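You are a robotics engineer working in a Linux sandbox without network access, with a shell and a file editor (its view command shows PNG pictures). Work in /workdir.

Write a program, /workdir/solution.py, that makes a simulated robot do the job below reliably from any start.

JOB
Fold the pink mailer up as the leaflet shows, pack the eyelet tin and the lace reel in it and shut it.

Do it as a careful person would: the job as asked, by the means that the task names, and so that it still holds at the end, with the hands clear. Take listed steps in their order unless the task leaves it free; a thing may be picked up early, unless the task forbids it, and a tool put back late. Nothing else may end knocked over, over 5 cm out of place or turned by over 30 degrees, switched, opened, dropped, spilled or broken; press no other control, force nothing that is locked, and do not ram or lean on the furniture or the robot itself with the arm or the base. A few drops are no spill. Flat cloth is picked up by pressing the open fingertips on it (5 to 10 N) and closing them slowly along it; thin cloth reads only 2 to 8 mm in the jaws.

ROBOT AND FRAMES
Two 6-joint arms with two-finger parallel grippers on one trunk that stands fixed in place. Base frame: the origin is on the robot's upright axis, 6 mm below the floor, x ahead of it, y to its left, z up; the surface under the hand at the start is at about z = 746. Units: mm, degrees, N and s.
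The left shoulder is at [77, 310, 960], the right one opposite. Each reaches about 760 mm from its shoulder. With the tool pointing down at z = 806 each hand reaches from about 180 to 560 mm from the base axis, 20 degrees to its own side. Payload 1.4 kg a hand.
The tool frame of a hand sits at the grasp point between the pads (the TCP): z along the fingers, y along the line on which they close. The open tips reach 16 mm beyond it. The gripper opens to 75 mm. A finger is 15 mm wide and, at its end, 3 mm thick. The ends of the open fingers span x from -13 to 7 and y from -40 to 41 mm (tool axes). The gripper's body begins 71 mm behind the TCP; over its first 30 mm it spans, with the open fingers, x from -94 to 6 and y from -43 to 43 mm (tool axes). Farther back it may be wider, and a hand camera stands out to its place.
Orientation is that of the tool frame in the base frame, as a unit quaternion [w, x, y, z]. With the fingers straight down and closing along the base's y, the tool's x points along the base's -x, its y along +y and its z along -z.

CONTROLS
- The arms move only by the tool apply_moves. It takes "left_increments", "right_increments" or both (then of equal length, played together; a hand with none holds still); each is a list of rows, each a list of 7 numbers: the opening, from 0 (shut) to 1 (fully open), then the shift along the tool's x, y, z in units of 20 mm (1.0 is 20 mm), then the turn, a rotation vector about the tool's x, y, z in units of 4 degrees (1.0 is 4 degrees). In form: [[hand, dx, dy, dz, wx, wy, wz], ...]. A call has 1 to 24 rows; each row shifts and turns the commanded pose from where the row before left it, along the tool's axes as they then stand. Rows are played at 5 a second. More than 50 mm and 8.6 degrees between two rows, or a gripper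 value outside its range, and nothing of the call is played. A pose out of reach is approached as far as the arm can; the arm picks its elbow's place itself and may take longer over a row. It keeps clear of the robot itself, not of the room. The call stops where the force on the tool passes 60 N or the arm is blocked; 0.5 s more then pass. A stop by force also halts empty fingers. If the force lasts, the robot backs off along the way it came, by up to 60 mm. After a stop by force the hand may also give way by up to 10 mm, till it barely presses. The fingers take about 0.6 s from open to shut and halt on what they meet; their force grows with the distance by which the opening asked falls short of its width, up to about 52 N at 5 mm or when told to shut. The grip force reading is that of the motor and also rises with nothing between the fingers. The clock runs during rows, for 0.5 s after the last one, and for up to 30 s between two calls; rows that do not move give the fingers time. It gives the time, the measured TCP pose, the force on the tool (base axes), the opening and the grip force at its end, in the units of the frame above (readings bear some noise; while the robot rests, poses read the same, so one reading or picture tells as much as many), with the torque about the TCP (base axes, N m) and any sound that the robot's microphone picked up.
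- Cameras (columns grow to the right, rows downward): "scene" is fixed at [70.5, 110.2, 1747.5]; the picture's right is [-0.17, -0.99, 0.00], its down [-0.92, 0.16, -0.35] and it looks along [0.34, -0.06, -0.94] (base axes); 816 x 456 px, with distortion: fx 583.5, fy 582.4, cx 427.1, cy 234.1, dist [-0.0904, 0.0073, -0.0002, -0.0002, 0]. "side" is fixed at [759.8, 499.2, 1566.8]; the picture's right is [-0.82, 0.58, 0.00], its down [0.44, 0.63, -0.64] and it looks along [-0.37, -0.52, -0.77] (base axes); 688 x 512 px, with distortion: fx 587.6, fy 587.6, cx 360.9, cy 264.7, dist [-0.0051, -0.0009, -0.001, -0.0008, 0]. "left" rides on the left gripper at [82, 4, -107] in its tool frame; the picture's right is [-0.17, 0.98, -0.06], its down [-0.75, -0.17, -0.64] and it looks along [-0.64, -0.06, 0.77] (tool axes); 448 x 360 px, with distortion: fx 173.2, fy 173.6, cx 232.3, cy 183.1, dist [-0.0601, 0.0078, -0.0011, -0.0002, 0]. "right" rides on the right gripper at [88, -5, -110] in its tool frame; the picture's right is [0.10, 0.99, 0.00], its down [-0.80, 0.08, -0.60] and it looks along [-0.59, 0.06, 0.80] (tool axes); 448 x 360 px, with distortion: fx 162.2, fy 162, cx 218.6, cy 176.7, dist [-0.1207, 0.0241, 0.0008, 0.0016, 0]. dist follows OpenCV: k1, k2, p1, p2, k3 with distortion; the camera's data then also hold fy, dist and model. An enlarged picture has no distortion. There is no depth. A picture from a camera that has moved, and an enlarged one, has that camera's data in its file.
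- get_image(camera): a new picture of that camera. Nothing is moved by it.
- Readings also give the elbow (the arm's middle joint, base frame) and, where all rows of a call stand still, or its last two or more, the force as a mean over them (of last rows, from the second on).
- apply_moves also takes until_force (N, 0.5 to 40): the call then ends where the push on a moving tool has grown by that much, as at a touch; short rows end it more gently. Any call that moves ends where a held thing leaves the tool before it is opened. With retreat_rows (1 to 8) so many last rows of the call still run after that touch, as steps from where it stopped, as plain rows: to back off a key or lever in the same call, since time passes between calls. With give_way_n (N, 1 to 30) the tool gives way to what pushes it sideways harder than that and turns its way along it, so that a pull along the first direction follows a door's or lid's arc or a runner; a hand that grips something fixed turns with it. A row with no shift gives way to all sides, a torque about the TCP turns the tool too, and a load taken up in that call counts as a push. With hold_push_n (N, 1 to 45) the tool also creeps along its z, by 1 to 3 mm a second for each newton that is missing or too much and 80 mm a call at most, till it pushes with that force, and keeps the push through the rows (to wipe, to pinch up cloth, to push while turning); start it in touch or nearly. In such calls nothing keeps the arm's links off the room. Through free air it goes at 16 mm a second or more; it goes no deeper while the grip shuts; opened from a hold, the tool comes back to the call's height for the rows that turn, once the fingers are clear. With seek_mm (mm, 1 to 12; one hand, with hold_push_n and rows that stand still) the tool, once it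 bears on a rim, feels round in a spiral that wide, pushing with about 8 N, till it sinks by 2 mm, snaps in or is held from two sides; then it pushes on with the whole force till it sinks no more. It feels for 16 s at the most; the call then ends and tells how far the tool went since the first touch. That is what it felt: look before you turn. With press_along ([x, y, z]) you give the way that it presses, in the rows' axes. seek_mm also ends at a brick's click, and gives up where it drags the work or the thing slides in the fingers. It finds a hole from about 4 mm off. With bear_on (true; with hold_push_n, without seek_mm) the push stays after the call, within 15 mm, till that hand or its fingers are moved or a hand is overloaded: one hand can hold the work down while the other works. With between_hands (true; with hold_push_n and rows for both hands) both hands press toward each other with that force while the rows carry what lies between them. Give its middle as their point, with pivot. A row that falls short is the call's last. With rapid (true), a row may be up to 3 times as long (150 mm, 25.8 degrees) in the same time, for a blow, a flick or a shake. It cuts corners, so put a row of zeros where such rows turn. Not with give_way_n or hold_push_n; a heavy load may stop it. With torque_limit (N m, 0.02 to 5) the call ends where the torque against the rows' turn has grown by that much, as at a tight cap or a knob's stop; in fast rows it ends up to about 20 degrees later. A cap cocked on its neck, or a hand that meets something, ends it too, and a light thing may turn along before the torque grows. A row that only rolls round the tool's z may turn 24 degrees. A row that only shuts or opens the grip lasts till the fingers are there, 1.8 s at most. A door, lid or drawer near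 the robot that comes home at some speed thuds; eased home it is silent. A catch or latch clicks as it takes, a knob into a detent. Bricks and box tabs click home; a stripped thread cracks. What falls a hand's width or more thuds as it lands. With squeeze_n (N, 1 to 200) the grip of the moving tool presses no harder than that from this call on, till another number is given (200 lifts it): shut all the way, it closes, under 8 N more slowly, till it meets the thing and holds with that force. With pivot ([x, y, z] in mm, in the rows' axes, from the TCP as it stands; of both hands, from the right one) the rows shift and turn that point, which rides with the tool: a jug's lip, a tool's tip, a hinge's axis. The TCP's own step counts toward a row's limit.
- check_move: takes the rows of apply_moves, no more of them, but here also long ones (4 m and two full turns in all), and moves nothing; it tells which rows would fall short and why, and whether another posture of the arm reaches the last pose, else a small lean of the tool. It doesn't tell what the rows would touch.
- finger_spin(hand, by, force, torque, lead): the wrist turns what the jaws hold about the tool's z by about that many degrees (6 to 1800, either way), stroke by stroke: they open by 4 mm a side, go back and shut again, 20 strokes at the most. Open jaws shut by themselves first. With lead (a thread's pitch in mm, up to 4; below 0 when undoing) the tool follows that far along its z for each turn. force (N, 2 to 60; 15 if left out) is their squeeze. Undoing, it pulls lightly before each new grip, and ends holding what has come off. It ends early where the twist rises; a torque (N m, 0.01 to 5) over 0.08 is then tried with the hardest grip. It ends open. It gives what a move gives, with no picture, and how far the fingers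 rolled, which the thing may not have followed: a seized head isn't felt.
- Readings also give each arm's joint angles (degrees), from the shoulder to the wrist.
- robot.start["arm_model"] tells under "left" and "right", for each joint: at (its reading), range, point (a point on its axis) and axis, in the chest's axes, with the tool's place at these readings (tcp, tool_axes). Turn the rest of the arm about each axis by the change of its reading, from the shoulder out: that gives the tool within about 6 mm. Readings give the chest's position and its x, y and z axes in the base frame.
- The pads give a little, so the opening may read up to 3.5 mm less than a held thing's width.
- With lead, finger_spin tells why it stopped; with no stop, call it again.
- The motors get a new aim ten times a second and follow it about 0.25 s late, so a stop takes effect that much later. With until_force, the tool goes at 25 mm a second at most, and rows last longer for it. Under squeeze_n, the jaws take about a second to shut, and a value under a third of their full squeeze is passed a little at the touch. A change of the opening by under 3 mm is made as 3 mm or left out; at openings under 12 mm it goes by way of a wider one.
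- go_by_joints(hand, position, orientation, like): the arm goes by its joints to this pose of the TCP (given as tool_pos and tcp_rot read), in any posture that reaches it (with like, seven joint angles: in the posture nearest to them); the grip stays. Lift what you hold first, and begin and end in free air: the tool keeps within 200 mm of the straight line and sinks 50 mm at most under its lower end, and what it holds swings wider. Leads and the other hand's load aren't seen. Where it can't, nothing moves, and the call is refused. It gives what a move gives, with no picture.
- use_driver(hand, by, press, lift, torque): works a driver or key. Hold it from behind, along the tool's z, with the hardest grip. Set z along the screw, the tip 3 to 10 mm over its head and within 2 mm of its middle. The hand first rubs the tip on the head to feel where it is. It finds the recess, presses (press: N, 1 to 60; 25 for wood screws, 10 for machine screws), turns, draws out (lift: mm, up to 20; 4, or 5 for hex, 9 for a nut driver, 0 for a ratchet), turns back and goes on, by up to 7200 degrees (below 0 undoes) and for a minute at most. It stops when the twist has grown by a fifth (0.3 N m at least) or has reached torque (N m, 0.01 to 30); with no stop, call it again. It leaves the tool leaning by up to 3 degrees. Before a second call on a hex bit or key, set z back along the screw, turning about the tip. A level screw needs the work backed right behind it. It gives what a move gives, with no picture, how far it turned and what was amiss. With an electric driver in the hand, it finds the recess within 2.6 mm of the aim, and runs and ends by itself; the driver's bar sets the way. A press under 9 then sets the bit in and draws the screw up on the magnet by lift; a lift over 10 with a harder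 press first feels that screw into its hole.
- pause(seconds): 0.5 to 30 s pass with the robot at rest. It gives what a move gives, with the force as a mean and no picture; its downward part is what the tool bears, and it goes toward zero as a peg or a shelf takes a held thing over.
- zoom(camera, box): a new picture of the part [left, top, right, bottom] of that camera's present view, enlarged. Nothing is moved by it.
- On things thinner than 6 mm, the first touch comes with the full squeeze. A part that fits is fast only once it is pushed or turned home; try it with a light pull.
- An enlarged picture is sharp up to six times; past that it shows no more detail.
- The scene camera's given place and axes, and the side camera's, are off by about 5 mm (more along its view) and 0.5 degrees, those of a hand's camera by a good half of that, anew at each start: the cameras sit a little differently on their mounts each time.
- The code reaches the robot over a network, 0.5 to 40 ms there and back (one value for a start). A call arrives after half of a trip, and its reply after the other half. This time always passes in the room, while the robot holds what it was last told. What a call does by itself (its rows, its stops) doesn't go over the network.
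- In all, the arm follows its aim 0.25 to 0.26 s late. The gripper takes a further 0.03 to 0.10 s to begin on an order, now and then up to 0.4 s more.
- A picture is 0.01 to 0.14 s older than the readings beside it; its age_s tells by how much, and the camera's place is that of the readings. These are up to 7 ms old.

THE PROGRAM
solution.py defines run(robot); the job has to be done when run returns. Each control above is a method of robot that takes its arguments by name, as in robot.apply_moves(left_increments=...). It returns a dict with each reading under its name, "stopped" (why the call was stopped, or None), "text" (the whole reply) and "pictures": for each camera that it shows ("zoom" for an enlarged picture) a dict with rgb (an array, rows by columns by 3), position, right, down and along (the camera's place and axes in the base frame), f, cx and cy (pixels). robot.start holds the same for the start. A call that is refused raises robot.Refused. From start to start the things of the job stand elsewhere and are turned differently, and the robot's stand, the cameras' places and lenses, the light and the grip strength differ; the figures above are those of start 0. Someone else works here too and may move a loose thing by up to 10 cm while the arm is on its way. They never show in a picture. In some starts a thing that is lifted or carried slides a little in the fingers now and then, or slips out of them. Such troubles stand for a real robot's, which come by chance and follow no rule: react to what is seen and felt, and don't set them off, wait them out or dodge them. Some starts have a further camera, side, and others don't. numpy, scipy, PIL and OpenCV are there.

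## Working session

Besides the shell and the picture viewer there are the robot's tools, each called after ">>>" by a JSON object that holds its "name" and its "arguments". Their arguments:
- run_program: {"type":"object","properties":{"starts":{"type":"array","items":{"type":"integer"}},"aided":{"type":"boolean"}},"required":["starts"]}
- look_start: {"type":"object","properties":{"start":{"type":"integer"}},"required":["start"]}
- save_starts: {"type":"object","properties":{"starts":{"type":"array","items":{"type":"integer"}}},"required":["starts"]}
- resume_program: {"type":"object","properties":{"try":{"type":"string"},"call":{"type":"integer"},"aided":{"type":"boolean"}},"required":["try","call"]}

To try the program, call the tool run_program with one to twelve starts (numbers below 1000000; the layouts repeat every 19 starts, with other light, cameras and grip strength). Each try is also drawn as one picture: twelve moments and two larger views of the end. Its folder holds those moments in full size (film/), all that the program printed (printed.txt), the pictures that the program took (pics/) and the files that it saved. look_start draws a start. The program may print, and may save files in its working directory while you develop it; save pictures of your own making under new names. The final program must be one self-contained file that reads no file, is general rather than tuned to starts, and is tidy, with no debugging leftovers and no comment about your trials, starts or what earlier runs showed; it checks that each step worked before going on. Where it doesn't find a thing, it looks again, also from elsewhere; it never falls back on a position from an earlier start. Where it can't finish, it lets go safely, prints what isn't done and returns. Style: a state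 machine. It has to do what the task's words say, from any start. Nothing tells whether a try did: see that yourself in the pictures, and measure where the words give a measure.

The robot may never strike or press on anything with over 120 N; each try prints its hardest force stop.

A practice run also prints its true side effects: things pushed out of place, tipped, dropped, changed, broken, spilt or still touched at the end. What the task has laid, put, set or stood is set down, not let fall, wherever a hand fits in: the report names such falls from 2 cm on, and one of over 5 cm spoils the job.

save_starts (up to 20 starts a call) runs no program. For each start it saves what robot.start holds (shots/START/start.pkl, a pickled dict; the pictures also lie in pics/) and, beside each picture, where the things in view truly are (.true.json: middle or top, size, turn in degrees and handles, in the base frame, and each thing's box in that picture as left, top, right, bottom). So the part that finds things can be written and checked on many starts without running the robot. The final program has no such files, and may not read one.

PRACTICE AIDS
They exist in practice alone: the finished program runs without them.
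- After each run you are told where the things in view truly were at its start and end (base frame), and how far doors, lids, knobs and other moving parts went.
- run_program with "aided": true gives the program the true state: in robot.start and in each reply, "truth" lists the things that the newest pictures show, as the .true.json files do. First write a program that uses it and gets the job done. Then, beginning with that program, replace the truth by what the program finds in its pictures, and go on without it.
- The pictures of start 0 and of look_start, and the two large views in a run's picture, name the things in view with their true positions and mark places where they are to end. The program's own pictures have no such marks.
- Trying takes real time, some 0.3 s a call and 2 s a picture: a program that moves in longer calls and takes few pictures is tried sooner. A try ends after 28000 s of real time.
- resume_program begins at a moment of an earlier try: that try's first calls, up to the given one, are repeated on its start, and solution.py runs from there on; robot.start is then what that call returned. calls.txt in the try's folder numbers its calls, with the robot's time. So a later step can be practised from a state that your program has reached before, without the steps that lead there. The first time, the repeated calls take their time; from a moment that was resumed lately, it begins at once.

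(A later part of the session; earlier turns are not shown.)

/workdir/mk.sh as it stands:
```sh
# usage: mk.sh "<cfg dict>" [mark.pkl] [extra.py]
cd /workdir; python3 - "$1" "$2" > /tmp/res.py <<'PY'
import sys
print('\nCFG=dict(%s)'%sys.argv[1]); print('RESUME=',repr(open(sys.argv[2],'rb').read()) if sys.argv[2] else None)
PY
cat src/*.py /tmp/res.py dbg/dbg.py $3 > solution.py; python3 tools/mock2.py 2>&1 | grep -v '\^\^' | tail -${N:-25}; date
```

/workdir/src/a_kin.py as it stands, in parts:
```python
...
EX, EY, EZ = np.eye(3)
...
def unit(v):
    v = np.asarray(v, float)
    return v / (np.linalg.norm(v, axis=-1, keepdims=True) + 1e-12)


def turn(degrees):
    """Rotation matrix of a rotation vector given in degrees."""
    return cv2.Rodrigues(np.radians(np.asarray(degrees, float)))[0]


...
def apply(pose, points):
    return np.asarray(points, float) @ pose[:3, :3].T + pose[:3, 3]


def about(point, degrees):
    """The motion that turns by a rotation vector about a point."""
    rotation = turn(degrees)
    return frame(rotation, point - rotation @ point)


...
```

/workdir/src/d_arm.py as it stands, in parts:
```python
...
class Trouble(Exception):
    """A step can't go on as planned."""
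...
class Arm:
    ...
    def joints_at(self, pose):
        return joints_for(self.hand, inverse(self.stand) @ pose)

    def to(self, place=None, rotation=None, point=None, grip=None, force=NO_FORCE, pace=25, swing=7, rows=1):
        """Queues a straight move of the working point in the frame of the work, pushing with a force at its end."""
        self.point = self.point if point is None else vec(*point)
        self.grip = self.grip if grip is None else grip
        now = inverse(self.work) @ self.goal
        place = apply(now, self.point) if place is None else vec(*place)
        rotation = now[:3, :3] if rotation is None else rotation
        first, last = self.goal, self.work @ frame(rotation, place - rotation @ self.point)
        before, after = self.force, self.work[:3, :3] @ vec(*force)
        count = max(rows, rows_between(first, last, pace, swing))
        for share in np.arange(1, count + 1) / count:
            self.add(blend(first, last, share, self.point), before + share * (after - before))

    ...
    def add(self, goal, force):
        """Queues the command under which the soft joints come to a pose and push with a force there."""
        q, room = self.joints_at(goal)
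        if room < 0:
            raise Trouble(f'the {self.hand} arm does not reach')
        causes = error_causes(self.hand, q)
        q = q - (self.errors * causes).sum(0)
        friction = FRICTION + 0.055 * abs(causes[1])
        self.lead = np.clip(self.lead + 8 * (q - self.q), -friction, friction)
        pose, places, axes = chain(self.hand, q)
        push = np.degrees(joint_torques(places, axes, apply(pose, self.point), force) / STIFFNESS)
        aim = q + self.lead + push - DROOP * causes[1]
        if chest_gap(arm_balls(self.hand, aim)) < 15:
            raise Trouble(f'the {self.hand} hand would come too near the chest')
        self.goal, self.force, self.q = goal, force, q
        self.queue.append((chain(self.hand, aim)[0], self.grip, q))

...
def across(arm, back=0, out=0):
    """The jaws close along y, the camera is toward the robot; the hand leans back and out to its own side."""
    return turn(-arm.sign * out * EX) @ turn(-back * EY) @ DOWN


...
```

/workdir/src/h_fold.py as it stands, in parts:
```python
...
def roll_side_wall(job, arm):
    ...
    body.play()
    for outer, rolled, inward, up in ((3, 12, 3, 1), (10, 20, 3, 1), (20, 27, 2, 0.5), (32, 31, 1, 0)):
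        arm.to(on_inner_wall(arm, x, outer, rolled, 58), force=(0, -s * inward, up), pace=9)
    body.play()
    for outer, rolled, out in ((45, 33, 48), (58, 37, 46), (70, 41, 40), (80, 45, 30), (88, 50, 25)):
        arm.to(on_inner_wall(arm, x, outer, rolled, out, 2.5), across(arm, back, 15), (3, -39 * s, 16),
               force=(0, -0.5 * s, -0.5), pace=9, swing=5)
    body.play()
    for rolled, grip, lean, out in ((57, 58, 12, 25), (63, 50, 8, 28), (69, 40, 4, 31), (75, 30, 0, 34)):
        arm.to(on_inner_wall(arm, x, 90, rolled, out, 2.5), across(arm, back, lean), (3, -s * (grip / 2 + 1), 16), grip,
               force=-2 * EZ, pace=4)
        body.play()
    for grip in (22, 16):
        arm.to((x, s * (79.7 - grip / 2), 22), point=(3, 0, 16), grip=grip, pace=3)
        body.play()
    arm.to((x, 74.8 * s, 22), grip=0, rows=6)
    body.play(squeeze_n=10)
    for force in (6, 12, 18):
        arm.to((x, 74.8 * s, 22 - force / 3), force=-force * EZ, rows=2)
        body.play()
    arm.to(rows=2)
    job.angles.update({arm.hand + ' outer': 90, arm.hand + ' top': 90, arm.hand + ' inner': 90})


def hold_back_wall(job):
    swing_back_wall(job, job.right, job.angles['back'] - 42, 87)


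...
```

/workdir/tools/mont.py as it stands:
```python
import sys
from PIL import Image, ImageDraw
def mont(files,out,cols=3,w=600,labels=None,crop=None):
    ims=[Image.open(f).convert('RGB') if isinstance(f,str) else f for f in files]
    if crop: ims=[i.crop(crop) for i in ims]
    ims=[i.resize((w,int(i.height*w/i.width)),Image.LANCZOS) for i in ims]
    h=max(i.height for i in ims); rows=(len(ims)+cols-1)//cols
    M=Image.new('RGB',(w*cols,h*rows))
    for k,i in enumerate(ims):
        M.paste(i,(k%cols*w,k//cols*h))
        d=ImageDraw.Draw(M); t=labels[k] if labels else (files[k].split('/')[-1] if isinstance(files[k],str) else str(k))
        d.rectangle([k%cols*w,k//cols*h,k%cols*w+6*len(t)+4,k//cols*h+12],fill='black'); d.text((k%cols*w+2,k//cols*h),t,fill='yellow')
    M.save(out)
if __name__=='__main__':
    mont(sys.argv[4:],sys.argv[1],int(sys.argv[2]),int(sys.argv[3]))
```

```bash
cd /workdir && python3 - <<'E'
p='/workdir/src/h_fold.py'; s=open(p).read()
s=s.replace("((57, 58, 12, 25), (63, 50, 8, 28), (69, 40, 4, 31), (75, 30, 0, 34))","((57, 58, 14, 25), (63, 50, 12, 28), (69, 40, 10, 31), (75, 30, 8, 34))").replace("-12, 27\n","-12, 25\n").replace("arm.to((x, s * (79.7 - grip / 2), 22), point=(3, 0, 16), grip=grip, pace=3)","arm.to((x, s * (79.7 - grip / 2), 22), across(arm, back, grip / 4), (3, 0, 16), grip, pace=3)").replace("arm.to((x, 74.8 * s, 22), grip=0","arm.to((x, 74.8 * s, 22), across(arm, back, 1), grip=0").replace("['back'] - 42, 87","['back'] - 37, 87")
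open(p,'w').write(s)
E
N=8 sh mk.sh "trace=['back 1','back 2','lift front','front','right front ear'],last='right front ear'"
cat > o.sh <<'E'
# usage: o.sh [run dir] 
cd /workdir; d=${1:-$(ls -dt runs/*/ | head -1)}; echo $d; cut -c1-220 $d/log.txt; tail -5 $d/printed.txt; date
E
cat > p.sh <<'E'
# usage: p.sh dir cols w pattern first count
cd /workdir; python3 tools/mont.py v/m.png $2 $3 $(ls runs/$1*/pics/*.png | grep -E "$4" | tail -n $5 | head -n ${6:-99})
E
```

```text
front
right front ear
  warn [('fold_front_ear', 907), ('hold_front_wall', 867)] {'l front': 1}
  warn [('fold_front_ear', 907), ('hold_front_wall', 871)] {'l front': 1}
  warn [('fold_front_ear', 908), ('sweep_flat', 890)] {'r right front ear': -1}
  warn [('fold_front_ear', 908), ('sweep_flat', 896)] {'r front': -1, 'r right front ear': -1}
left front ear
mock time 255
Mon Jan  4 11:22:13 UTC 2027
```

>>> {"name": "run_program", "arguments": {"starts": [0], "aided": true}}

```text
start 0: the program ran to its end; ended at 71 s after 59 calls; force stops 0; side effects: mailer is still touched; mailer left back ear is still touched; picture: runs/041_start0/film.png
truly, at the start (base frame, mm): pink mailer middle [334.0, -16.0, 748.0], turned -101.0 degrees; eyelet tin middle [511.0, 215.0, 754.0], turned -42.0 degrees; pink mailer inside top [338.0, -17.0, 749.0], turned -101.0 degrees; lace reel middle [435.0, -224.0, 755.0], turned 5.0 degrees; spacer strip middle [227.0, 436.0, 759.0], turned 12.0 degrees; board rest middle [239.0, 494.0, 752.0], turned -6.0 degrees; spacer strip middle [240.0, 534.0, 759.0], turned -12.0 degrees; spacer strip middle [237.0, 389.0, 759.0], turned 12.0 degrees; pink mailer right inner wall middle [301.0, -189.0, 748.0], turned to -0.0 degrees (shut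 90.0, open 0.0); pink mailer right wall top middle [307.0, -157.0, 748.0], turned to -0.0 degrees (shut 90.0, open 0.0); spacer strip middle [178.0, 485.0, 755.0], turned -26.0 degrees; pink mailer right back ear middle [393.0, -126.0, 748.0], turned to 0.0 degrees (shut 90.0, open 0.0); pink mailer right outer wall middle [314.0, -124.0, 748.0], turned to -0.0 degrees (shut 90.0, open 0.0); book back board middle [359.0, 513.0, 769.0], turned -78.0 degrees; spacer strip middle [197.0, 577.0, 756.0], turned 12.0 degrees; pink mailer right lid wing middle [472.0, -134.0, 748.0], turned to 0.0 degrees (shut 90.0, open 0.0)
truly, at the end (base frame, mm): pink mailer middle [335.0, -17.0, 748.0], turned -101.0 degrees; eyelet tin middle [511.0, 215.0, 754.0], turned -42.0 degrees; pink mailer inside top [339.0, -17.0, 749.0], turned -101.0 degrees; lace reel middle [435.0, -224.0, 755.0], turned 5.0 degrees; pink mailer left back ear middle [429.0, 60.0, 759.0], turned to 30.9 degrees (shut 90.0, open 0.0); pink mailer right outer wall middle [314.0, -124.0, 748.0], turned to 0.0 degrees (shut 90.0, open 0.0); pink mailer front wall middle [257.0, -1.0, 748.0], turned to 0.0 degrees (shut 90.0, open 0.0); pink mailer left outer wall middle [356.0, 90.0, 748.0], turned to 0.0 degrees (shut 90.0, open 0.0); pink mailer back wall middle [413.0, -32.0, 748.0], turned to -0.0 degrees (shut 90.0, open 0.0); pink mailer left wall top middle [362.0, 124.0, 748.0], turned to -0.0 degrees (shut 90.0, open 0.0); pink mailer left lid wing middle [506.0, 41.0, 748.0], turned to 0.0 degrees (shut 90.0, open 0.0); pink mailer right front ear middle [240.0, -96.0, 748.0], turned to 0.0 degrees (shut 90.0, open 0.0); pink mailer right back ear middle [393.0, -126.0, 748.0], turned to 0.0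 degrees (shut 90.0, open 0.0); pink mailer left inner wall middle [369.0, 156.0, 748.0], turned to -0.0 degrees (shut 90.0, open 0.0); pink mailer right wall top middle [307.0, -157.0, 748.0], turned to -0.0 degrees (shut 90.0, open 0.0); pink mailer lid middle [489.0, -47.0, 748.0], turned to 0.0 degrees (shut 90.0, open 0.0)
truly, parts that move: pink mailer right inner wall turns from 90 (shut) to 0 (open) degrees: -0 at the start, -0 to -0 on the way, -0 at the end; pink mailer right wall top turns from 90 (shut) to 0 (open) degrees: -0 at the start, -0 to -0 on the way, -0 at the end; pink mailer right back ear turns from 90 (shut) to 0 (open) degrees: 0 at the start, 0 to 0 on the way, 0 at the end; pink mailer right outer wall turns from 90 (shut) to 0 (open) degrees: -0 at the start, -0 to -0 on the way, 0 at the end; pink mailer right lid wing turns from 90 (shut) to 0 (open) degrees: 0 at the start, 0 to 0 on the way, 0 at the end; pink mailer left inner wall turns from 90 (shut) to 0 (open) degrees: -0 at the start, -0 to -0 on the way, -0 at the end; pink mailer left wall top turns from 90 (shut) to 0 (open) degrees: -0 at the start, -0 to -0 on the way, -0 at the end; pink mailer left outer wall turns from 90 (shut) to 0 (open) degrees: -0 at the start, -0 to -0 on the way, 0 at the end
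```

```bash
cd /workdir && sh o.sh
```

```text
runs/041_start0/
MARK 0 survey t=0
fit left [0.6 0.2 0.9 1.  0.6 0.4 0.4 0.5 1.2 0.6 0.4]
fit right [0.2 1.1 0.6 0.6 0.5 0.5 0.2 1.3 0.3 0.5 0.8]
W [ 1.9 -5.4  0.9] [ 0.4  0.4  0.2 -3.5  0.8 -1.1] [0.4 0.2 0.4 1.7 2.6 1.3]
     == look 53 [-0. -0.  0.] 0  
MARK 53 left back ear t=57
TROUBLE the left arm does not reach [('fold_back_ear', 'lift_edge(job.body, arm, hinge, across(arm), 42)'), ('lift_edge', 'arm.to(hinge.place(aim, length - 2, -1.5), turn(roll * min(aim, 55) * hinge.axis) @ rotati')]
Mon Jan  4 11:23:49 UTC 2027
```

```bash
cd /workdir && python3 - <<'E'
p='/workdir/src/d_arm.py'; s=open(p).read()
s=s.replace('''    def to(self, place''','''    def joints_near(self, pose):
        """Joint angles for a pose; at the end of its reach the hand leans a little toward the shoulder."""
        tip = apply(pose, self.point)
        axis = unit(np.cross(tip - (60, 300 * self.sign, 0), EZ))
        for lean in np.arange(0, 12, 0.5):
            q, room = self.joints_at(about(tip, lean * axis) @ pose)
            if room > 0:
                return q
        raise Trouble(f'the {self.hand} arm does not reach')

    def to(self, place''').replace('''        q, room = self.joints_at(goal)
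        if room < 0:
            raise Trouble(f'the {self.hand} arm does not reach')
''','''        q = self.joints_near(goal)
''')
open(p,'w').write(s)
p='/workdir/src/h_fold.py'; s=open(p).read()
s=s.replace("hinge, across(arm), 42)","hinge, turn(40 * s * EZ) @ across(arm), 42, 5, 0.5)")
open(p,'w').write(s)
E
N=18 sh mk.sh "trace=['left back ear','back 1','back 2','lift front','front','right front ear'],last='right front ear'" runs/041_start0/mark_053.pkl
```

```text
left back ear
  warn [('fold_back_ear', 779), ('lift_edge', 737)] {'arms': -7}
  warn [('fold_back_ear', 779), ('lift_edge', 737)] {'arms': -21}
  warn [('fold_back_ear', 780), ('push_over', 755)] {'arms': -19}
right back ear
  warn [('fold_back_ear', 779), ('lift_edge', 737)] {'arms': -9}
  warn [('fold_back_ear', 780), ('push_over', 755)] {'arms': -7}
back 1
back 2
  warn [('raise_back_wall', 820), ('swing_back_wall', 805)] {'r chest': 1}
slide
  warn [('slide', 836)] {'l left back ear': -1}
lift front
TROUBLE the right hand would come too near the chest [('lift_front_wall', 'lift_edge(job.body, arm, Hinge((-49, -62), (-1, 0), 61.5), turn(45 * EZ) @ along(arm), 38,'), ('lift_edge', 'arm.to(hinge.place(0, length + 8, 5))')]
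mock time 160
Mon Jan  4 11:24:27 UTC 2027
```

>>> {"name": "resume_program", "arguments": {"try": "041_start0", "call": 53, "aided": true}}

```text
start 0: the program ran to its end; ended at 70 s after 10 calls; force stops 0; side effects: mailer is still touched; mailer left back ear is still touched; picture: runs/042_start0/film.png
truly, at the start (base frame, mm): pink mailer middle [334.0, -16.0, 748.0], turned -101.0 degrees; eyelet tin middle [511.0, 215.0, 754.0], turned -42.0 degrees; pink mailer inside top [338.0, -17.0, 749.0], turned -101.0 degrees; lace reel middle [435.0, -224.0, 755.0], turned 5.0 degrees; spacer strip middle [227.0, 436.0, 759.0], turned 12.0 degrees; board rest middle [239.0, 494.0, 752.0], turned -6.0 degrees; spacer strip middle [240.0, 534.0, 759.0], turned -12.0 degrees; spacer strip middle [237.0, 389.0, 759.0], turned 12.0 degrees; pink mailer right inner wall middle [301.0, -189.0, 748.0], turned to -0.0 degrees (shut 90.0, open 0.0); pink mailer right wall top middle [307.0, -157.0, 748.0], turned to -0.0 degrees (shut 90.0, open 0.0); spacer strip middle [178.0, 485.0, 755.0], turned -26.0 degrees; pink mailer right back ear middle [393.0, -126.0, 748.0], turned to 0.0 degrees (shut 90.0, open 0.0); pink mailer right outer wall middle [314.0, -124.0, 748.0], turned to -0.0 degrees (shut 90.0, open 0.0); book back board middle [359.0, 513.0, 769.0], turned -78.0 degrees; spacer strip middle [197.0, 577.0, 756.0], turned 12.0 degrees; pink mailer right lid wing middle [472.0, -134.0, 748.0], turned to 0.0 degrees (shut 90.0, open 0.0)
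truly, at the end (base frame, mm): pink mailer middle [334.0, -18.0, 748.0], turned -101.0 degrees; eyelet tin middle [511.0, 215.0, 754.0], turned -42.0 degrees; pink mailer inside top [338.0, -18.0, 749.0], turned -101.0 degrees; lace reel middle [435.0, -224.0, 755.0], turned 5.0 degrees; pink mailer left back ear middle [430.0, 60.0, 754.0], turned to 17.8 degrees (shut 90.0, open 0.0); pink mailer right outer wall middle [313.0, -125.0, 748.0], turned to 0.0 degrees (shut 90.0, open 0.0); pink mailer left outer wall middle [356.0, 89.0, 748.0], turned to 0.0 degrees (shut 90.0, open 0.0); pink mailer front wall middle [257.0, -2.0, 748.0], turned to 0.0 degrees (shut 90.0, open 0.0); pink mailer left wall top middle [362.0, 122.0, 748.0], turned to -0.0 degrees (shut 90.0, open 0.0); pink mailer back wall middle [413.0, -33.0, 748.0], turned to 0.0 degrees (shut 90.0, open 0.0); pink mailer left lid wing middle [506.0, 39.0, 748.0], turned to 0.0 degrees (shut 90.0, open 0.0); pink mailer left inner wall middle [369.0, 155.0, 748.0], turned to -0.0 degrees (shut 90.0, open 0.0); pink mailer right front ear middle [239.0, -97.0, 748.0], turned to 0.0 degrees (shut 90.0, open 0.0); pink mailer right back ear middle [392.0, -127.0, 748.0], turned to 0.0 degrees (shut 90.0, open 0.0); pink mailer right wall top middle [306.0, -158.0, 748.0], turned to -0.0 degrees (shut 90.0, open 0.0); pink mailer right inner wall middle [300.0, -190.0, 748.0], turned to -0.0 degrees (shut 90.0, open 0.0)
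truly, parts that move: pink mailer right inner wall turns from 90 (shut) to 0 (open) degrees: -0 at the start, -0 to -0 on the way, -0 at the end; pink mailer right wall top turns from 90 (shut) to 0 (open) degrees: -0 at the start, -0 to -0 on the way, -0 at the end; pink mailer right back ear turns from 90 (shut) to 0 (open) degrees: 0 at the start, 0 to 0 on the way, 0 at the end; pink mailer right outer wall turns from 90 (shut) to 0 (open) degrees: -0 at the start, -0 to -0 on the way, 0 at the end; pink mailer right lid wing turns from 90 (shut) to 0 (open) degrees: 0 at the start, 0 to 0 on the way, 0 at the end; pink mailer left inner wall turns from 90 (shut) to 0 (open) degrees: -0 at the start, -0 to -0 on the way, -0 at the end; pink mailer left wall top turns from 90 (shut) to 0 (open) degrees: -0 at the start, -0 to -0 on the way, -0 at the end; pink mailer left outer wall turns from 90 (shut) to 0 (open) degrees: -0 at the start, -0 to -0 on the way, 0 at the end
```

```bash
cd /workdir && sh o.sh
```

```text
runs/042_start0/
MARK 53 left back ear t=57
  fold_back_ea r goal [ -0.  -25.    1.5] off [-5.2 -4.6 -3. ] w 44.8
     ==  55 [-0. -0.  0.] 0  
  lift_edge l goal [ 75. 128.   5.] off [0.2 0.3 0.7] w 0.0
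     ==  57 [1. 0. 0.] 0  
  lift_edge l goal [ 75.  124.   -2.5] off [-0.5  4.8 -0.2] w 0.0
     ==  59 [1. 0. 0.] 0  
  lift_edge l goal [ 75. 118.  -3.] off [ 1.7 -2.9  1.3] w 0.0
     ==  61 [ 0. -2.  0.] 0  
  lift_edge l goal [ 75.  116.4  11.9] off [ 1.6 -3.9  0. ] w 0.0
     ==  63 [ 0. -2.  0.] 0  lbe=18
TROUBLE the arms would meet [('fold_back_ear', 'lift_edge(job.body, arm, hinge, turn(40 * s * EZ) @ across(arm), 42, 5, 0.5)'), ('lift_edge', 'body.play()'), ('check_apart', "raise Trouble('the arms would meet')")]
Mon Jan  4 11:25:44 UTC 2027
```

```bash
cd /workdir && ls src dbg tools && wc -l src/* dbg/*
```

```text
dbg:
dbg.py

src:
a_kin.py
b_card.py
c_see.py
d_arm.py
e_cal.py
g_job.py
h_fold.py
z_run.py

tools:
env.py
flatfit.py
hand.py
mock.py
mock2.py
mont.py
t1.py
t10.py
t11.py
t12.py
t13.py
t2.py
t3.py
t4.py
t5.py
t6.py
t7.py
t8.py
t9.py
  125 src/a_kin.py
   64 src/b_card.py
  138 src/c_see.py
  208 src/d_arm.py
   76 src/e_cal.py
   63 src/g_job.py
  305 src/h_fold.py
   18 src/z_run.py
   86 dbg/dbg.py
 1083 total
```

```bash
cd /workdir && cat src/a_kin.py src/b_card.py src/d_arm.py
```

```text
import contextlib
import re

import cv2
import numpy as np
from scipy.ndimage import gaussian_filter1d
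from scipy.optimize import least_squares
from scipy.spatial.transform import Rotation

HANDS = ('left', 'right')
SIGN = {'left': 1, 'right': -1}
OTHER = {'left': 'right', 'right': 'left'}
EX, EY, EZ = np.eye(3)
DOWN = np.diag([-1.0, 1.0, -1.0])


# ---------------------------------------------------------------- geometry

def vec(*values):
    return np.array(values, float)


def unit(v):
    v = np.asarray(v, float)
    return v / (np.linalg.norm(v, axis=-1, keepdims=True) + 1e-12)


def turn(degrees):
    """Rotation matrix of a rotation vector given in degrees."""
    return cv2.Rodrigues(np.radians(np.asarray(degrees, float)))[0]


def turn_of(matrix):
    return np.degrees(Rotation.from_matrix(matrix).as_rotvec())


def frame(rotation=np.eye(3), origin=(0, 0, 0)):
    pose = np.eye(4)
    pose[:3, :3] = rotation
    pose[:3, 3] = origin
    return pose


def inverse(pose):
    return frame(pose[:3, :3].T, -pose[:3, :3].T @ pose[:3, 3])


def apply(pose, points):
    return np.asarray(points, float) @ pose[:3, :3].T + pose[:3, 3]


def about(point, degrees):
    """The motion that turns by a rotation vector about a point."""
    rotation = turn(degrees)
    return frame(rotation, point - rotation @ point)


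# ---------------------------------------------------------------- arm kinematics

WRIST = vec(-44, 0, -166.3)
JOINT_LOW = vec(-148, -88, 2, -88, 2, -118)
JOINT_HIGH = vec(173, 118, 175, 88, 178, 118)
JOINT_HOME = vec(0, 0, 90, 0, 90, 0)


def chain(hand, q):
    """Tool pose, joint places and joint axes at the joint angles q."""
    s = SIGN[hand]
    links = [vec(60, 300 * s, 960), vec(20, 0, 0), vec(0, 0, 264), vec(245, 0, 60), vec(74, 0, 0), vec(0, 0, 0)]
    local_axes = [-s * EZ, EY, EY, EY, s * EZ, -s * EX]
    place, rotation, places, axes = np.zeros(3), np.eye(3), [], []
    for link, axis, angle in zip(links, local_axes, q - JOINT_HOME):
        place = place + rotation @ link
        places.append(place)
        axes.append(rotation @ axis)
        rotation = rotation @ turn(axis * angle)
    rotation = rotation @ np.column_stack([-EZ, EY, EX])
    return frame(rotation, place - rotation @ WRIST), np.array(places), np.array(axes)


def joints_for(hand, pose):
    """Joint angles for a tool pose, and how many degrees they stay inside their limits."""
    s = SIGN[hand]
    wrist = apply(pose, WRIST) - vec(60, 300 * s, 960)
    heading = np.degrees(np.arctan2(wrist[1], wrist[0]))
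    tool = turn(-heading * EZ) @ pose[:3, :3]
    pitch = np.arctan2(-tool[2, 2], tool[0, 2])
    swing = np.degrees(np.arcsin(np.clip(tool[1, 2], -1, 1)))
    rest = turn(-swing * EZ) @ turn(-np.degrees(pitch) * EY) @ tool
    roll = np.degrees(np.arctan2(rest[2, 1], rest[1, 1]))
    out = np.hypot(wrist[0], wrist[1]) - 20 - 74 * np.cos(pitch)
    up = wrist[2] + 74 * np.sin(pitch)
    upper, fore, span = 264.0, np.hypot(245, 60), np.hypot(out, up)
    bend = np.arccos(np.clip((span ** 2 - upper ** 2 - fore ** 2) / (2 * upper * fore), -1, 1))
    shoulder = np.degrees(np.arctan2(out, up) - np.arctan2(fore * np.sin(bend), upper + fore * np.cos(bend)))
    elbow = np.degrees(bend + np.arctan2(60, 245))
    q = vec(-s * heading, shoulder, elbow, np.degrees(pitch) - shoulder - elbow + 90, 90 + s * swing, -s * roll)
    return q, min(np.min(q - JOINT_LOW), np.min(JOINT_HIGH - q), (upper + fore - 8 - span) / 2)


CHEST_FRONT, CHEST_TOP = 150, 835
HAND_BALLS = np.array([(0, 0, 10, 7), (-10, 0, -10, 17), (-22, 0, -35, 28), (-44, 0, -112, 30), (-44, 0, -140, 30),
                       (85, 0, -115, 21), (50, 0, -125, 12), (15, 0, -125, 12)]
                      + [(x, y, -72, 26) for x in (-14, -72) for y in (-21, 21)], float)


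def arm_balls(hand, q):
    """Middles and radii of balls that cover the hand, the wrist motors and the forearm."""
    pose, places, axes = chain(hand, q)
    out = SIGN[hand] * axes[4]
    arm = [places[4], places[4] + 40 * out, places[4] + 75 * out, places[3],
           *(places[3] + k * (places[2] - places[3]) for k in (0.2, 0.4, 0.6))]
    return np.vstack([apply(pose, HAND_BALLS[:, :3]), arm]), np.r_[HAND_BALLS[:, 3], 36, 38, 38, 42, 32, 32, 32]


def chest_gap(balls):
    middles, radii = balls
    beyond = middles[:, [0, 2]] - (CHEST_FRONT, CHEST_TOP)
    plate = np.linalg.norm(np.maximum(beyond, 0), axis=1) + np.minimum(beyond.max(1), 0)
    post = np.hypot(middles[:, 0] - 60, abs(middles[:, 1]) - 300) - 50 + np.maximum(middles[:, 2] - 1000, 0)
    return (np.minimum(plate, post) - radii).min()


def arm_gap(one, other):
    return (np.linalg.norm(one[0][:, None] - other[0], axis=2) - one[1][:, None] - other[1]).min()


# ---------------------------------------------------------------- the mailer

# The mailer's frame: the origin in the middle of its base, x toward the lid, y to the left.
CARD = 3.0


def both_sides(half):
    return half + [(x, -y) for x, y in reversed(half)]


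def mailer_panels():
    """For each panel its parent, a point of its crease, the way it runs from there, and its flat outline."""
    notch = [(-110.5 + 11 * np.sin(a), 11 * np.cos(a)) for a in np.radians([0, 35, 70])]
    panels = {
        'base': (None, (0, 0), (1, 0), both_sides([(-49, 78.2), (49, 78.2)])),
        'front': ('base', (-49, 0), (-1, 0), both_sides([(-49, 75), (-110.5, 75)] + notch)),
        'back': ('base', (49, 0), (1, 0), both_sides([(49, 75), (110, 75)])),
        'lid': ('back', (110, 0), (1, 0), both_sides([(110, 67), (205.5, 67)])),
        'flap': ('lid', (205.5, 0), (1, 0),
                 both_sides([(205.5, 62.5), (240, 62.5), (247.8, 61), (254.5, 56.5), (259, 49.8), (260.5, 42)])),
    }
    for side, s in SIGN.items():
        ear = [(52.5, 75), (52.5, 116), (56, 120), (92.5, 120), (107.5, 94.5), (108, 75)]
        wing = [(112, 67), (113.5, 76), (121, 92), (134, 106), (153, 119.5), (181.5, 119.5), (198.5, 67)]
        for name, parent, crease, outline in [
            ('front ear', 'front', 75, [(-x, y) for x, y in ear]),
            ('back ear', 'back', 75, ear),
            ('wing', 'lid', 67, wing),
            ('outer', 'base', 78.2, [(-50.5, 78.2), (-50.5, 139.2), (50.5, 139.2), (50.5, 78.2)]),
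            ('top', side + ' outer', 139.2, [(-46.5, 139.2), (-46.2, 146.2), (46.2, 146.2), (46.5, 139.2)]),
            ('inner', side + ' top', 146.2, [(-46.2, 146.2), (-43.5, 205.5), (43.5, 205.5), (46.2, 146.2)]),
        ]:
            panels[f'{side} {name}'] = (parent, (0, s * crease), (0, s), [(x, s * y) for x, y in outline])
    return {name: (parent, vec(*point, 0), vec(*way, 0), np.array([vec(x, y, 0) for x, y in outline]))
            for name, (parent, point, way, outline) in panels.items()}


PANELS = mailer_panels()


def panel_poses(angles):
    """The motion of each panel from the flat blank at these crease angles."""
    poses = {None: np.eye(4)}
    for name, (parent, point, way, _) in PANELS.items():
        angle = angles.get(name, 0)
        poses[name] = poses[parent] @ about(point, angle * vec(way[1], -way[0], 0)) if angle else poses[parent]
    return poses


def rim_of(outline, step=3):
    """Points along an outline and their outward normals."""
    points, normals = [], []
    following = np.roll(outline, -1, 0)
    sense = np.sign(np.cross(outline, following)[:, 2].sum())
    for a, b in zip(outline, following):
        for distance in np.arange(2, np.linalg.norm(b - a) - 1.9, step):
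            points.append(a + distance * unit(b - a))
            normals.append(sense * np.cross(unit(b - a), EZ))
    return np.array(points), np.array(normals)


RIMS = {name: rim_of(outline) for name, (*_, outline) in PANELS.items()}


# ---------------------------------------------------------------- moving the arms

TIP = vec(0, 0, 16)
NO_FORCE = vec(0, 0, 0)
STIFFNESS = vec(80, 80, 80, 10, 10, 10)
FRICTION = vec(0.23, 0.23, 0.23, 0.42, 0.45, 0.38)
DROOP = vec(0, 0.015, 0.015, 0, 0, 0)
LINK_MASSES = (1.4, 0.9, 0.46, 0.4, 0.7)


class Trouble(Exception):
    """A step can't go on as planned."""


def reading(reply, hand):
    w, x, y, z = reply[hand + '_tcp_rot']
    return frame(Rotation.from_quat([x, y, z, w]).as_matrix(), reply[hand + '_tool_pos'])


def blend(first, last, share, point=TIP):
    """A pose between two others, with the given point of the tool on a straight line."""
    rotation = first[:3, :3] @ turn(share * turn_of(first[:3, :3].T @ last[:3, :3]))
    return frame(rotation, (1 - share) * apply(first, point) + share * apply(last, point) - rotation @ point)


def rows_between(first, last, millimetres, degrees):
    step = inverse(first) @ last
    return int(np.ceil(max(np.linalg.norm(step[:3, 3]) / millimetres, np.linalg.norm(turn_of(step[:3, :3])) / degrees)))


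def joint_torques(places, axes, point, force):
    return (np.cross(point - places, force) * axes).sum(1) / 1000


def weight_torques(hand, q):
    pose, places, axes = chain(hand, q)
    middles = [*(places[1:4] + places[2:5]) / 2, places[4], apply(pose, (-44, 0, -90))]
    return sum(joint_torques(places, axes, middle, -9.81 * mass * EZ) * (np.arange(6) <= link)
               for link, (middle, mass) in enumerate(zip(middles, LINK_MASSES), 1))


def error_causes(hand, q, lag=np.zeros(6)):
    """What parts the true joint angles from their readings: offset, sag, play under weight, play when driven."""
    weight = weight_torques(hand, q)
    return np.array([np.ones(6), weight, np.tanh(weight / 0.05), np.tanh(lag / 0.1)])


class Arm:
    """One arm, its calibration and the moves that are queued for it."""

    def __init__(self, hand, start):
        self.hand, self.sign = hand, SIGN[hand]
        self.errors, self.stand = np.zeros((4, 6)), np.eye(4)
        self.read = self.commanded = self.aim = self.goal = reading(start, hand)
        self.mount = inverse(self.read) @ camera_pose(start['pictures'][hand])
        self.width = self.grip = min(start[hand + '_gripper_width'], 75)
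        self.q, self.lead = joints_for(hand, self.read)[0], np.zeros(6)
        self.work, self.point, self.force = np.eye(4), TIP, NO_FORCE
        self.queue = []

    def joints(self):
        """The joint readings and the causes of their errors."""
        q = joints_for(self.hand, self.read)[0]
        return q, error_causes(self.hand, q, joints_for(self.hand, self.commanded)[0] - q)

    def pose(self):
        q, causes = self.joints()
        return self.stand @ chain(self.hand, q + (self.errors * causes).sum(0))[0]

    def place(self):
        """Where the tool's working point is, in the frame of the work."""
        return apply(inverse(self.work) @ self.pose(), self.point)

    def joints_at(self, pose):
        return joints_for(self.hand, inverse(self.stand) @ pose)

    def joints_near(self, pose):
        """Joint angles for a pose; at the end of its reach the hand leans a little toward the shoulder."""
        tip = apply(pose, self.point)
        axis = unit(np.cross(tip - (60, 300 * self.sign, 0), EZ))
        for lean in np.arange(0, 12, 0.5):
            q, room = self.joints_at(about(tip, lean * axis) @ pose)
            if room > 0:
                return q
        raise Trouble(f'the {self.hand} arm does not reach')

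    def to(self, place=None, rotation=None, point=None, grip=None, force=NO_FORCE, pace=25, swing=7, rows=1):
        """Queues a straight move of the working point in the frame of the work, pushing with a force at its end."""
        self.point = self.point if point is None else vec(*point)
        self.grip = self.grip if grip is None else grip
        now = inverse(self.work) @ self.goal
        place = apply(now, self.point) if place is None else vec(*place)
        rotation = now[:3, :3] if rotation is None else rotation
        first, last = self.goal, self.work @ frame(rotation, place - rotation @ self.point)
        before, after = self.force, self.work[:3, :3] @ vec(*force)
        count = max(rows, rows_between(first, last, pace, swing))
        for share in np.arange(1, count + 1) / count:
            self.add(blend(first, last, share, self.point), before + share * (after - before))

    def by(self, shift, **how):
        self.to(apply(inverse(self.work) @ self.goal, self.point) + shift, **how)

    def add(self, goal, force):
        """Queues the command under which the soft joints come to a pose and push with a force there."""
        q = self.joints_near(goal)
        causes = error_causes(self.hand, q)
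        q = q - (self.errors * causes).sum(0)
        friction = FRICTION + 0.055 * abs(causes[1])
        self.lead = np.clip(self.lead + 8 * (q - self.q), -friction, friction)
        pose, places, axes = chain(self.hand, q)
        push = np.degrees(joint_torques(places, axes, apply(pose, self.point), force) / STIFFNESS)
        aim = q + self.lead + push - DROOP * causes[1]
        if chest_gap(arm_balls(self.hand, aim)) < 15:
            raise Trouble(f'the {self.hand} hand would come too near the chest')
        self.goal, self.force, self.q = goal, force, q
        self.queue.append((chain(self.hand, aim)[0], self.grip, q))

    def row(self, aim, grip):
        step = inverse(self.commanded) @ aim
        self.commanded = aim
        return [float(np.clip(grip / 75, 0, 1)), *step[:3, 3] / 20, *turn_of(step[:3, :3]) / 4]


class Body:
    """Both arms and the calls that move them."""

    def __init__(self, robot):
        self.robot = robot
        self.arms = {hand: Arm(hand, robot.start) for hand in HANDS}
        self.left, self.right = self.arms.values()
        self.news = ''

    def take(self, reply):
        self.news += reply['text']
        for hand, arm in self.arms.items():
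            arm.read, arm.width = reading(reply, hand), reply[hand + '_gripper_width']

    def pause(self, seconds):
        self.take(self.robot.pause(seconds=seconds))

    def check_apart(self):
        paths = [[q for *_, q in arm.queue] or [arm.q] for arm in self.arms.values()]
        for row in range(max(map(len, paths))):
            if arm_gap(*(arm_balls(hand, path[min(row, len(path) - 1)]) for hand, path in zip(HANDS, paths))) < 2:
                raise Trouble('the arms would meet')

    def play(self, **options):
        """Plays the queued moves of both arms together, and goes on where card only slipped in the fingers."""
        self.check_apart()
        self.news = ''
        while self.left.queue or self.right.queue:
            moving = [arm for arm in self.arms.values() if arm.queue]
            rows, steps = {arm.hand: [] for arm in moving}, []
            for step in range(max(len(arm.queue) for arm in moving)):
                targets = [(arm, arm.commanded, *arm.queue[min(step, len(arm.queue) - 1)][:2]) for arm in moving]
                count = max(1, *(rows_between(first, last, 45, 8.4) for _, first, last, _ in targets))
                if len(steps) + count > 24:
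                    break
                steps += [step] * count
                for arm, first, last, grip in targets:
                    rows[arm.hand] += [arm.row(blend(first, last, (k + 1) / count), grip) for k in range(count)]
            reply = self.robot.apply_moves(**{hand + '_increments': rows[hand] for hand in rows}, **options)
            self.take(reply)
            stop = re.search(r'row (\d+)', reply['stopped'] or '')
            played = steps[min(int(stop[1]), len(steps)) - 1 if stop else -1] + 1
            for arm in moving:
                arm.aim, arm.queue = arm.queue[:played][-1][0], arm.queue[played:]
            if reply['stopped']:
                options = {}
                for arm in self.arms.values():
                    arm.commanded, arm.queue = arm.read, arm.queue or [(arm.aim, arm.grip, arm.q)]
                if 'left the tool' not in reply['stopped']:
                    raise Trouble(reply['stopped'])
            elif 'out of reach' in reply['text']:
                self.find_commanded()
                raise Trouble('an arm fell short of its aim')

    def find_commanded(self):
        """Makes the poses where the hands are the commanded ones."""
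        for hand, arm in self.arms.items():
            x, y, z, w = Rotation.from_matrix(arm.read[:3, :3]).as_quat()
            arm.commanded = arm.read
            with contextlib.suppress(self.robot.Refused):
                self.take(self.robot.go_by_joints(hand=hand, position=arm.read[:3, 3].tolist(), orientation=[w, x, y, z]))

    def forget_moves(self):
        for arm in self.arms.values():
            arm.queue, arm.goal, arm.force, arm.q = [], arm.pose(), NO_FORCE, arm.joints()[0]


def sin(degrees):
    return np.sin(np.radians(degrees))


def cos(degrees):
    return np.cos(np.radians(degrees))


def across(arm, back=0, out=0):
    """The jaws close along y, the camera is toward the robot; the hand leans back and out to its own side."""
    return turn(-arm.sign * out * EX) @ turn(-back * EY) @ DOWN


def along(arm, out=0, back=0):
    """The jaws close along x, the camera is on the outside; the hand leans out to its own side and back."""
    return turn(-back * EY) @ turn(-arm.sign * out * EX) @ turn(-arm.sign * 90 * EZ) @ DOWN
```

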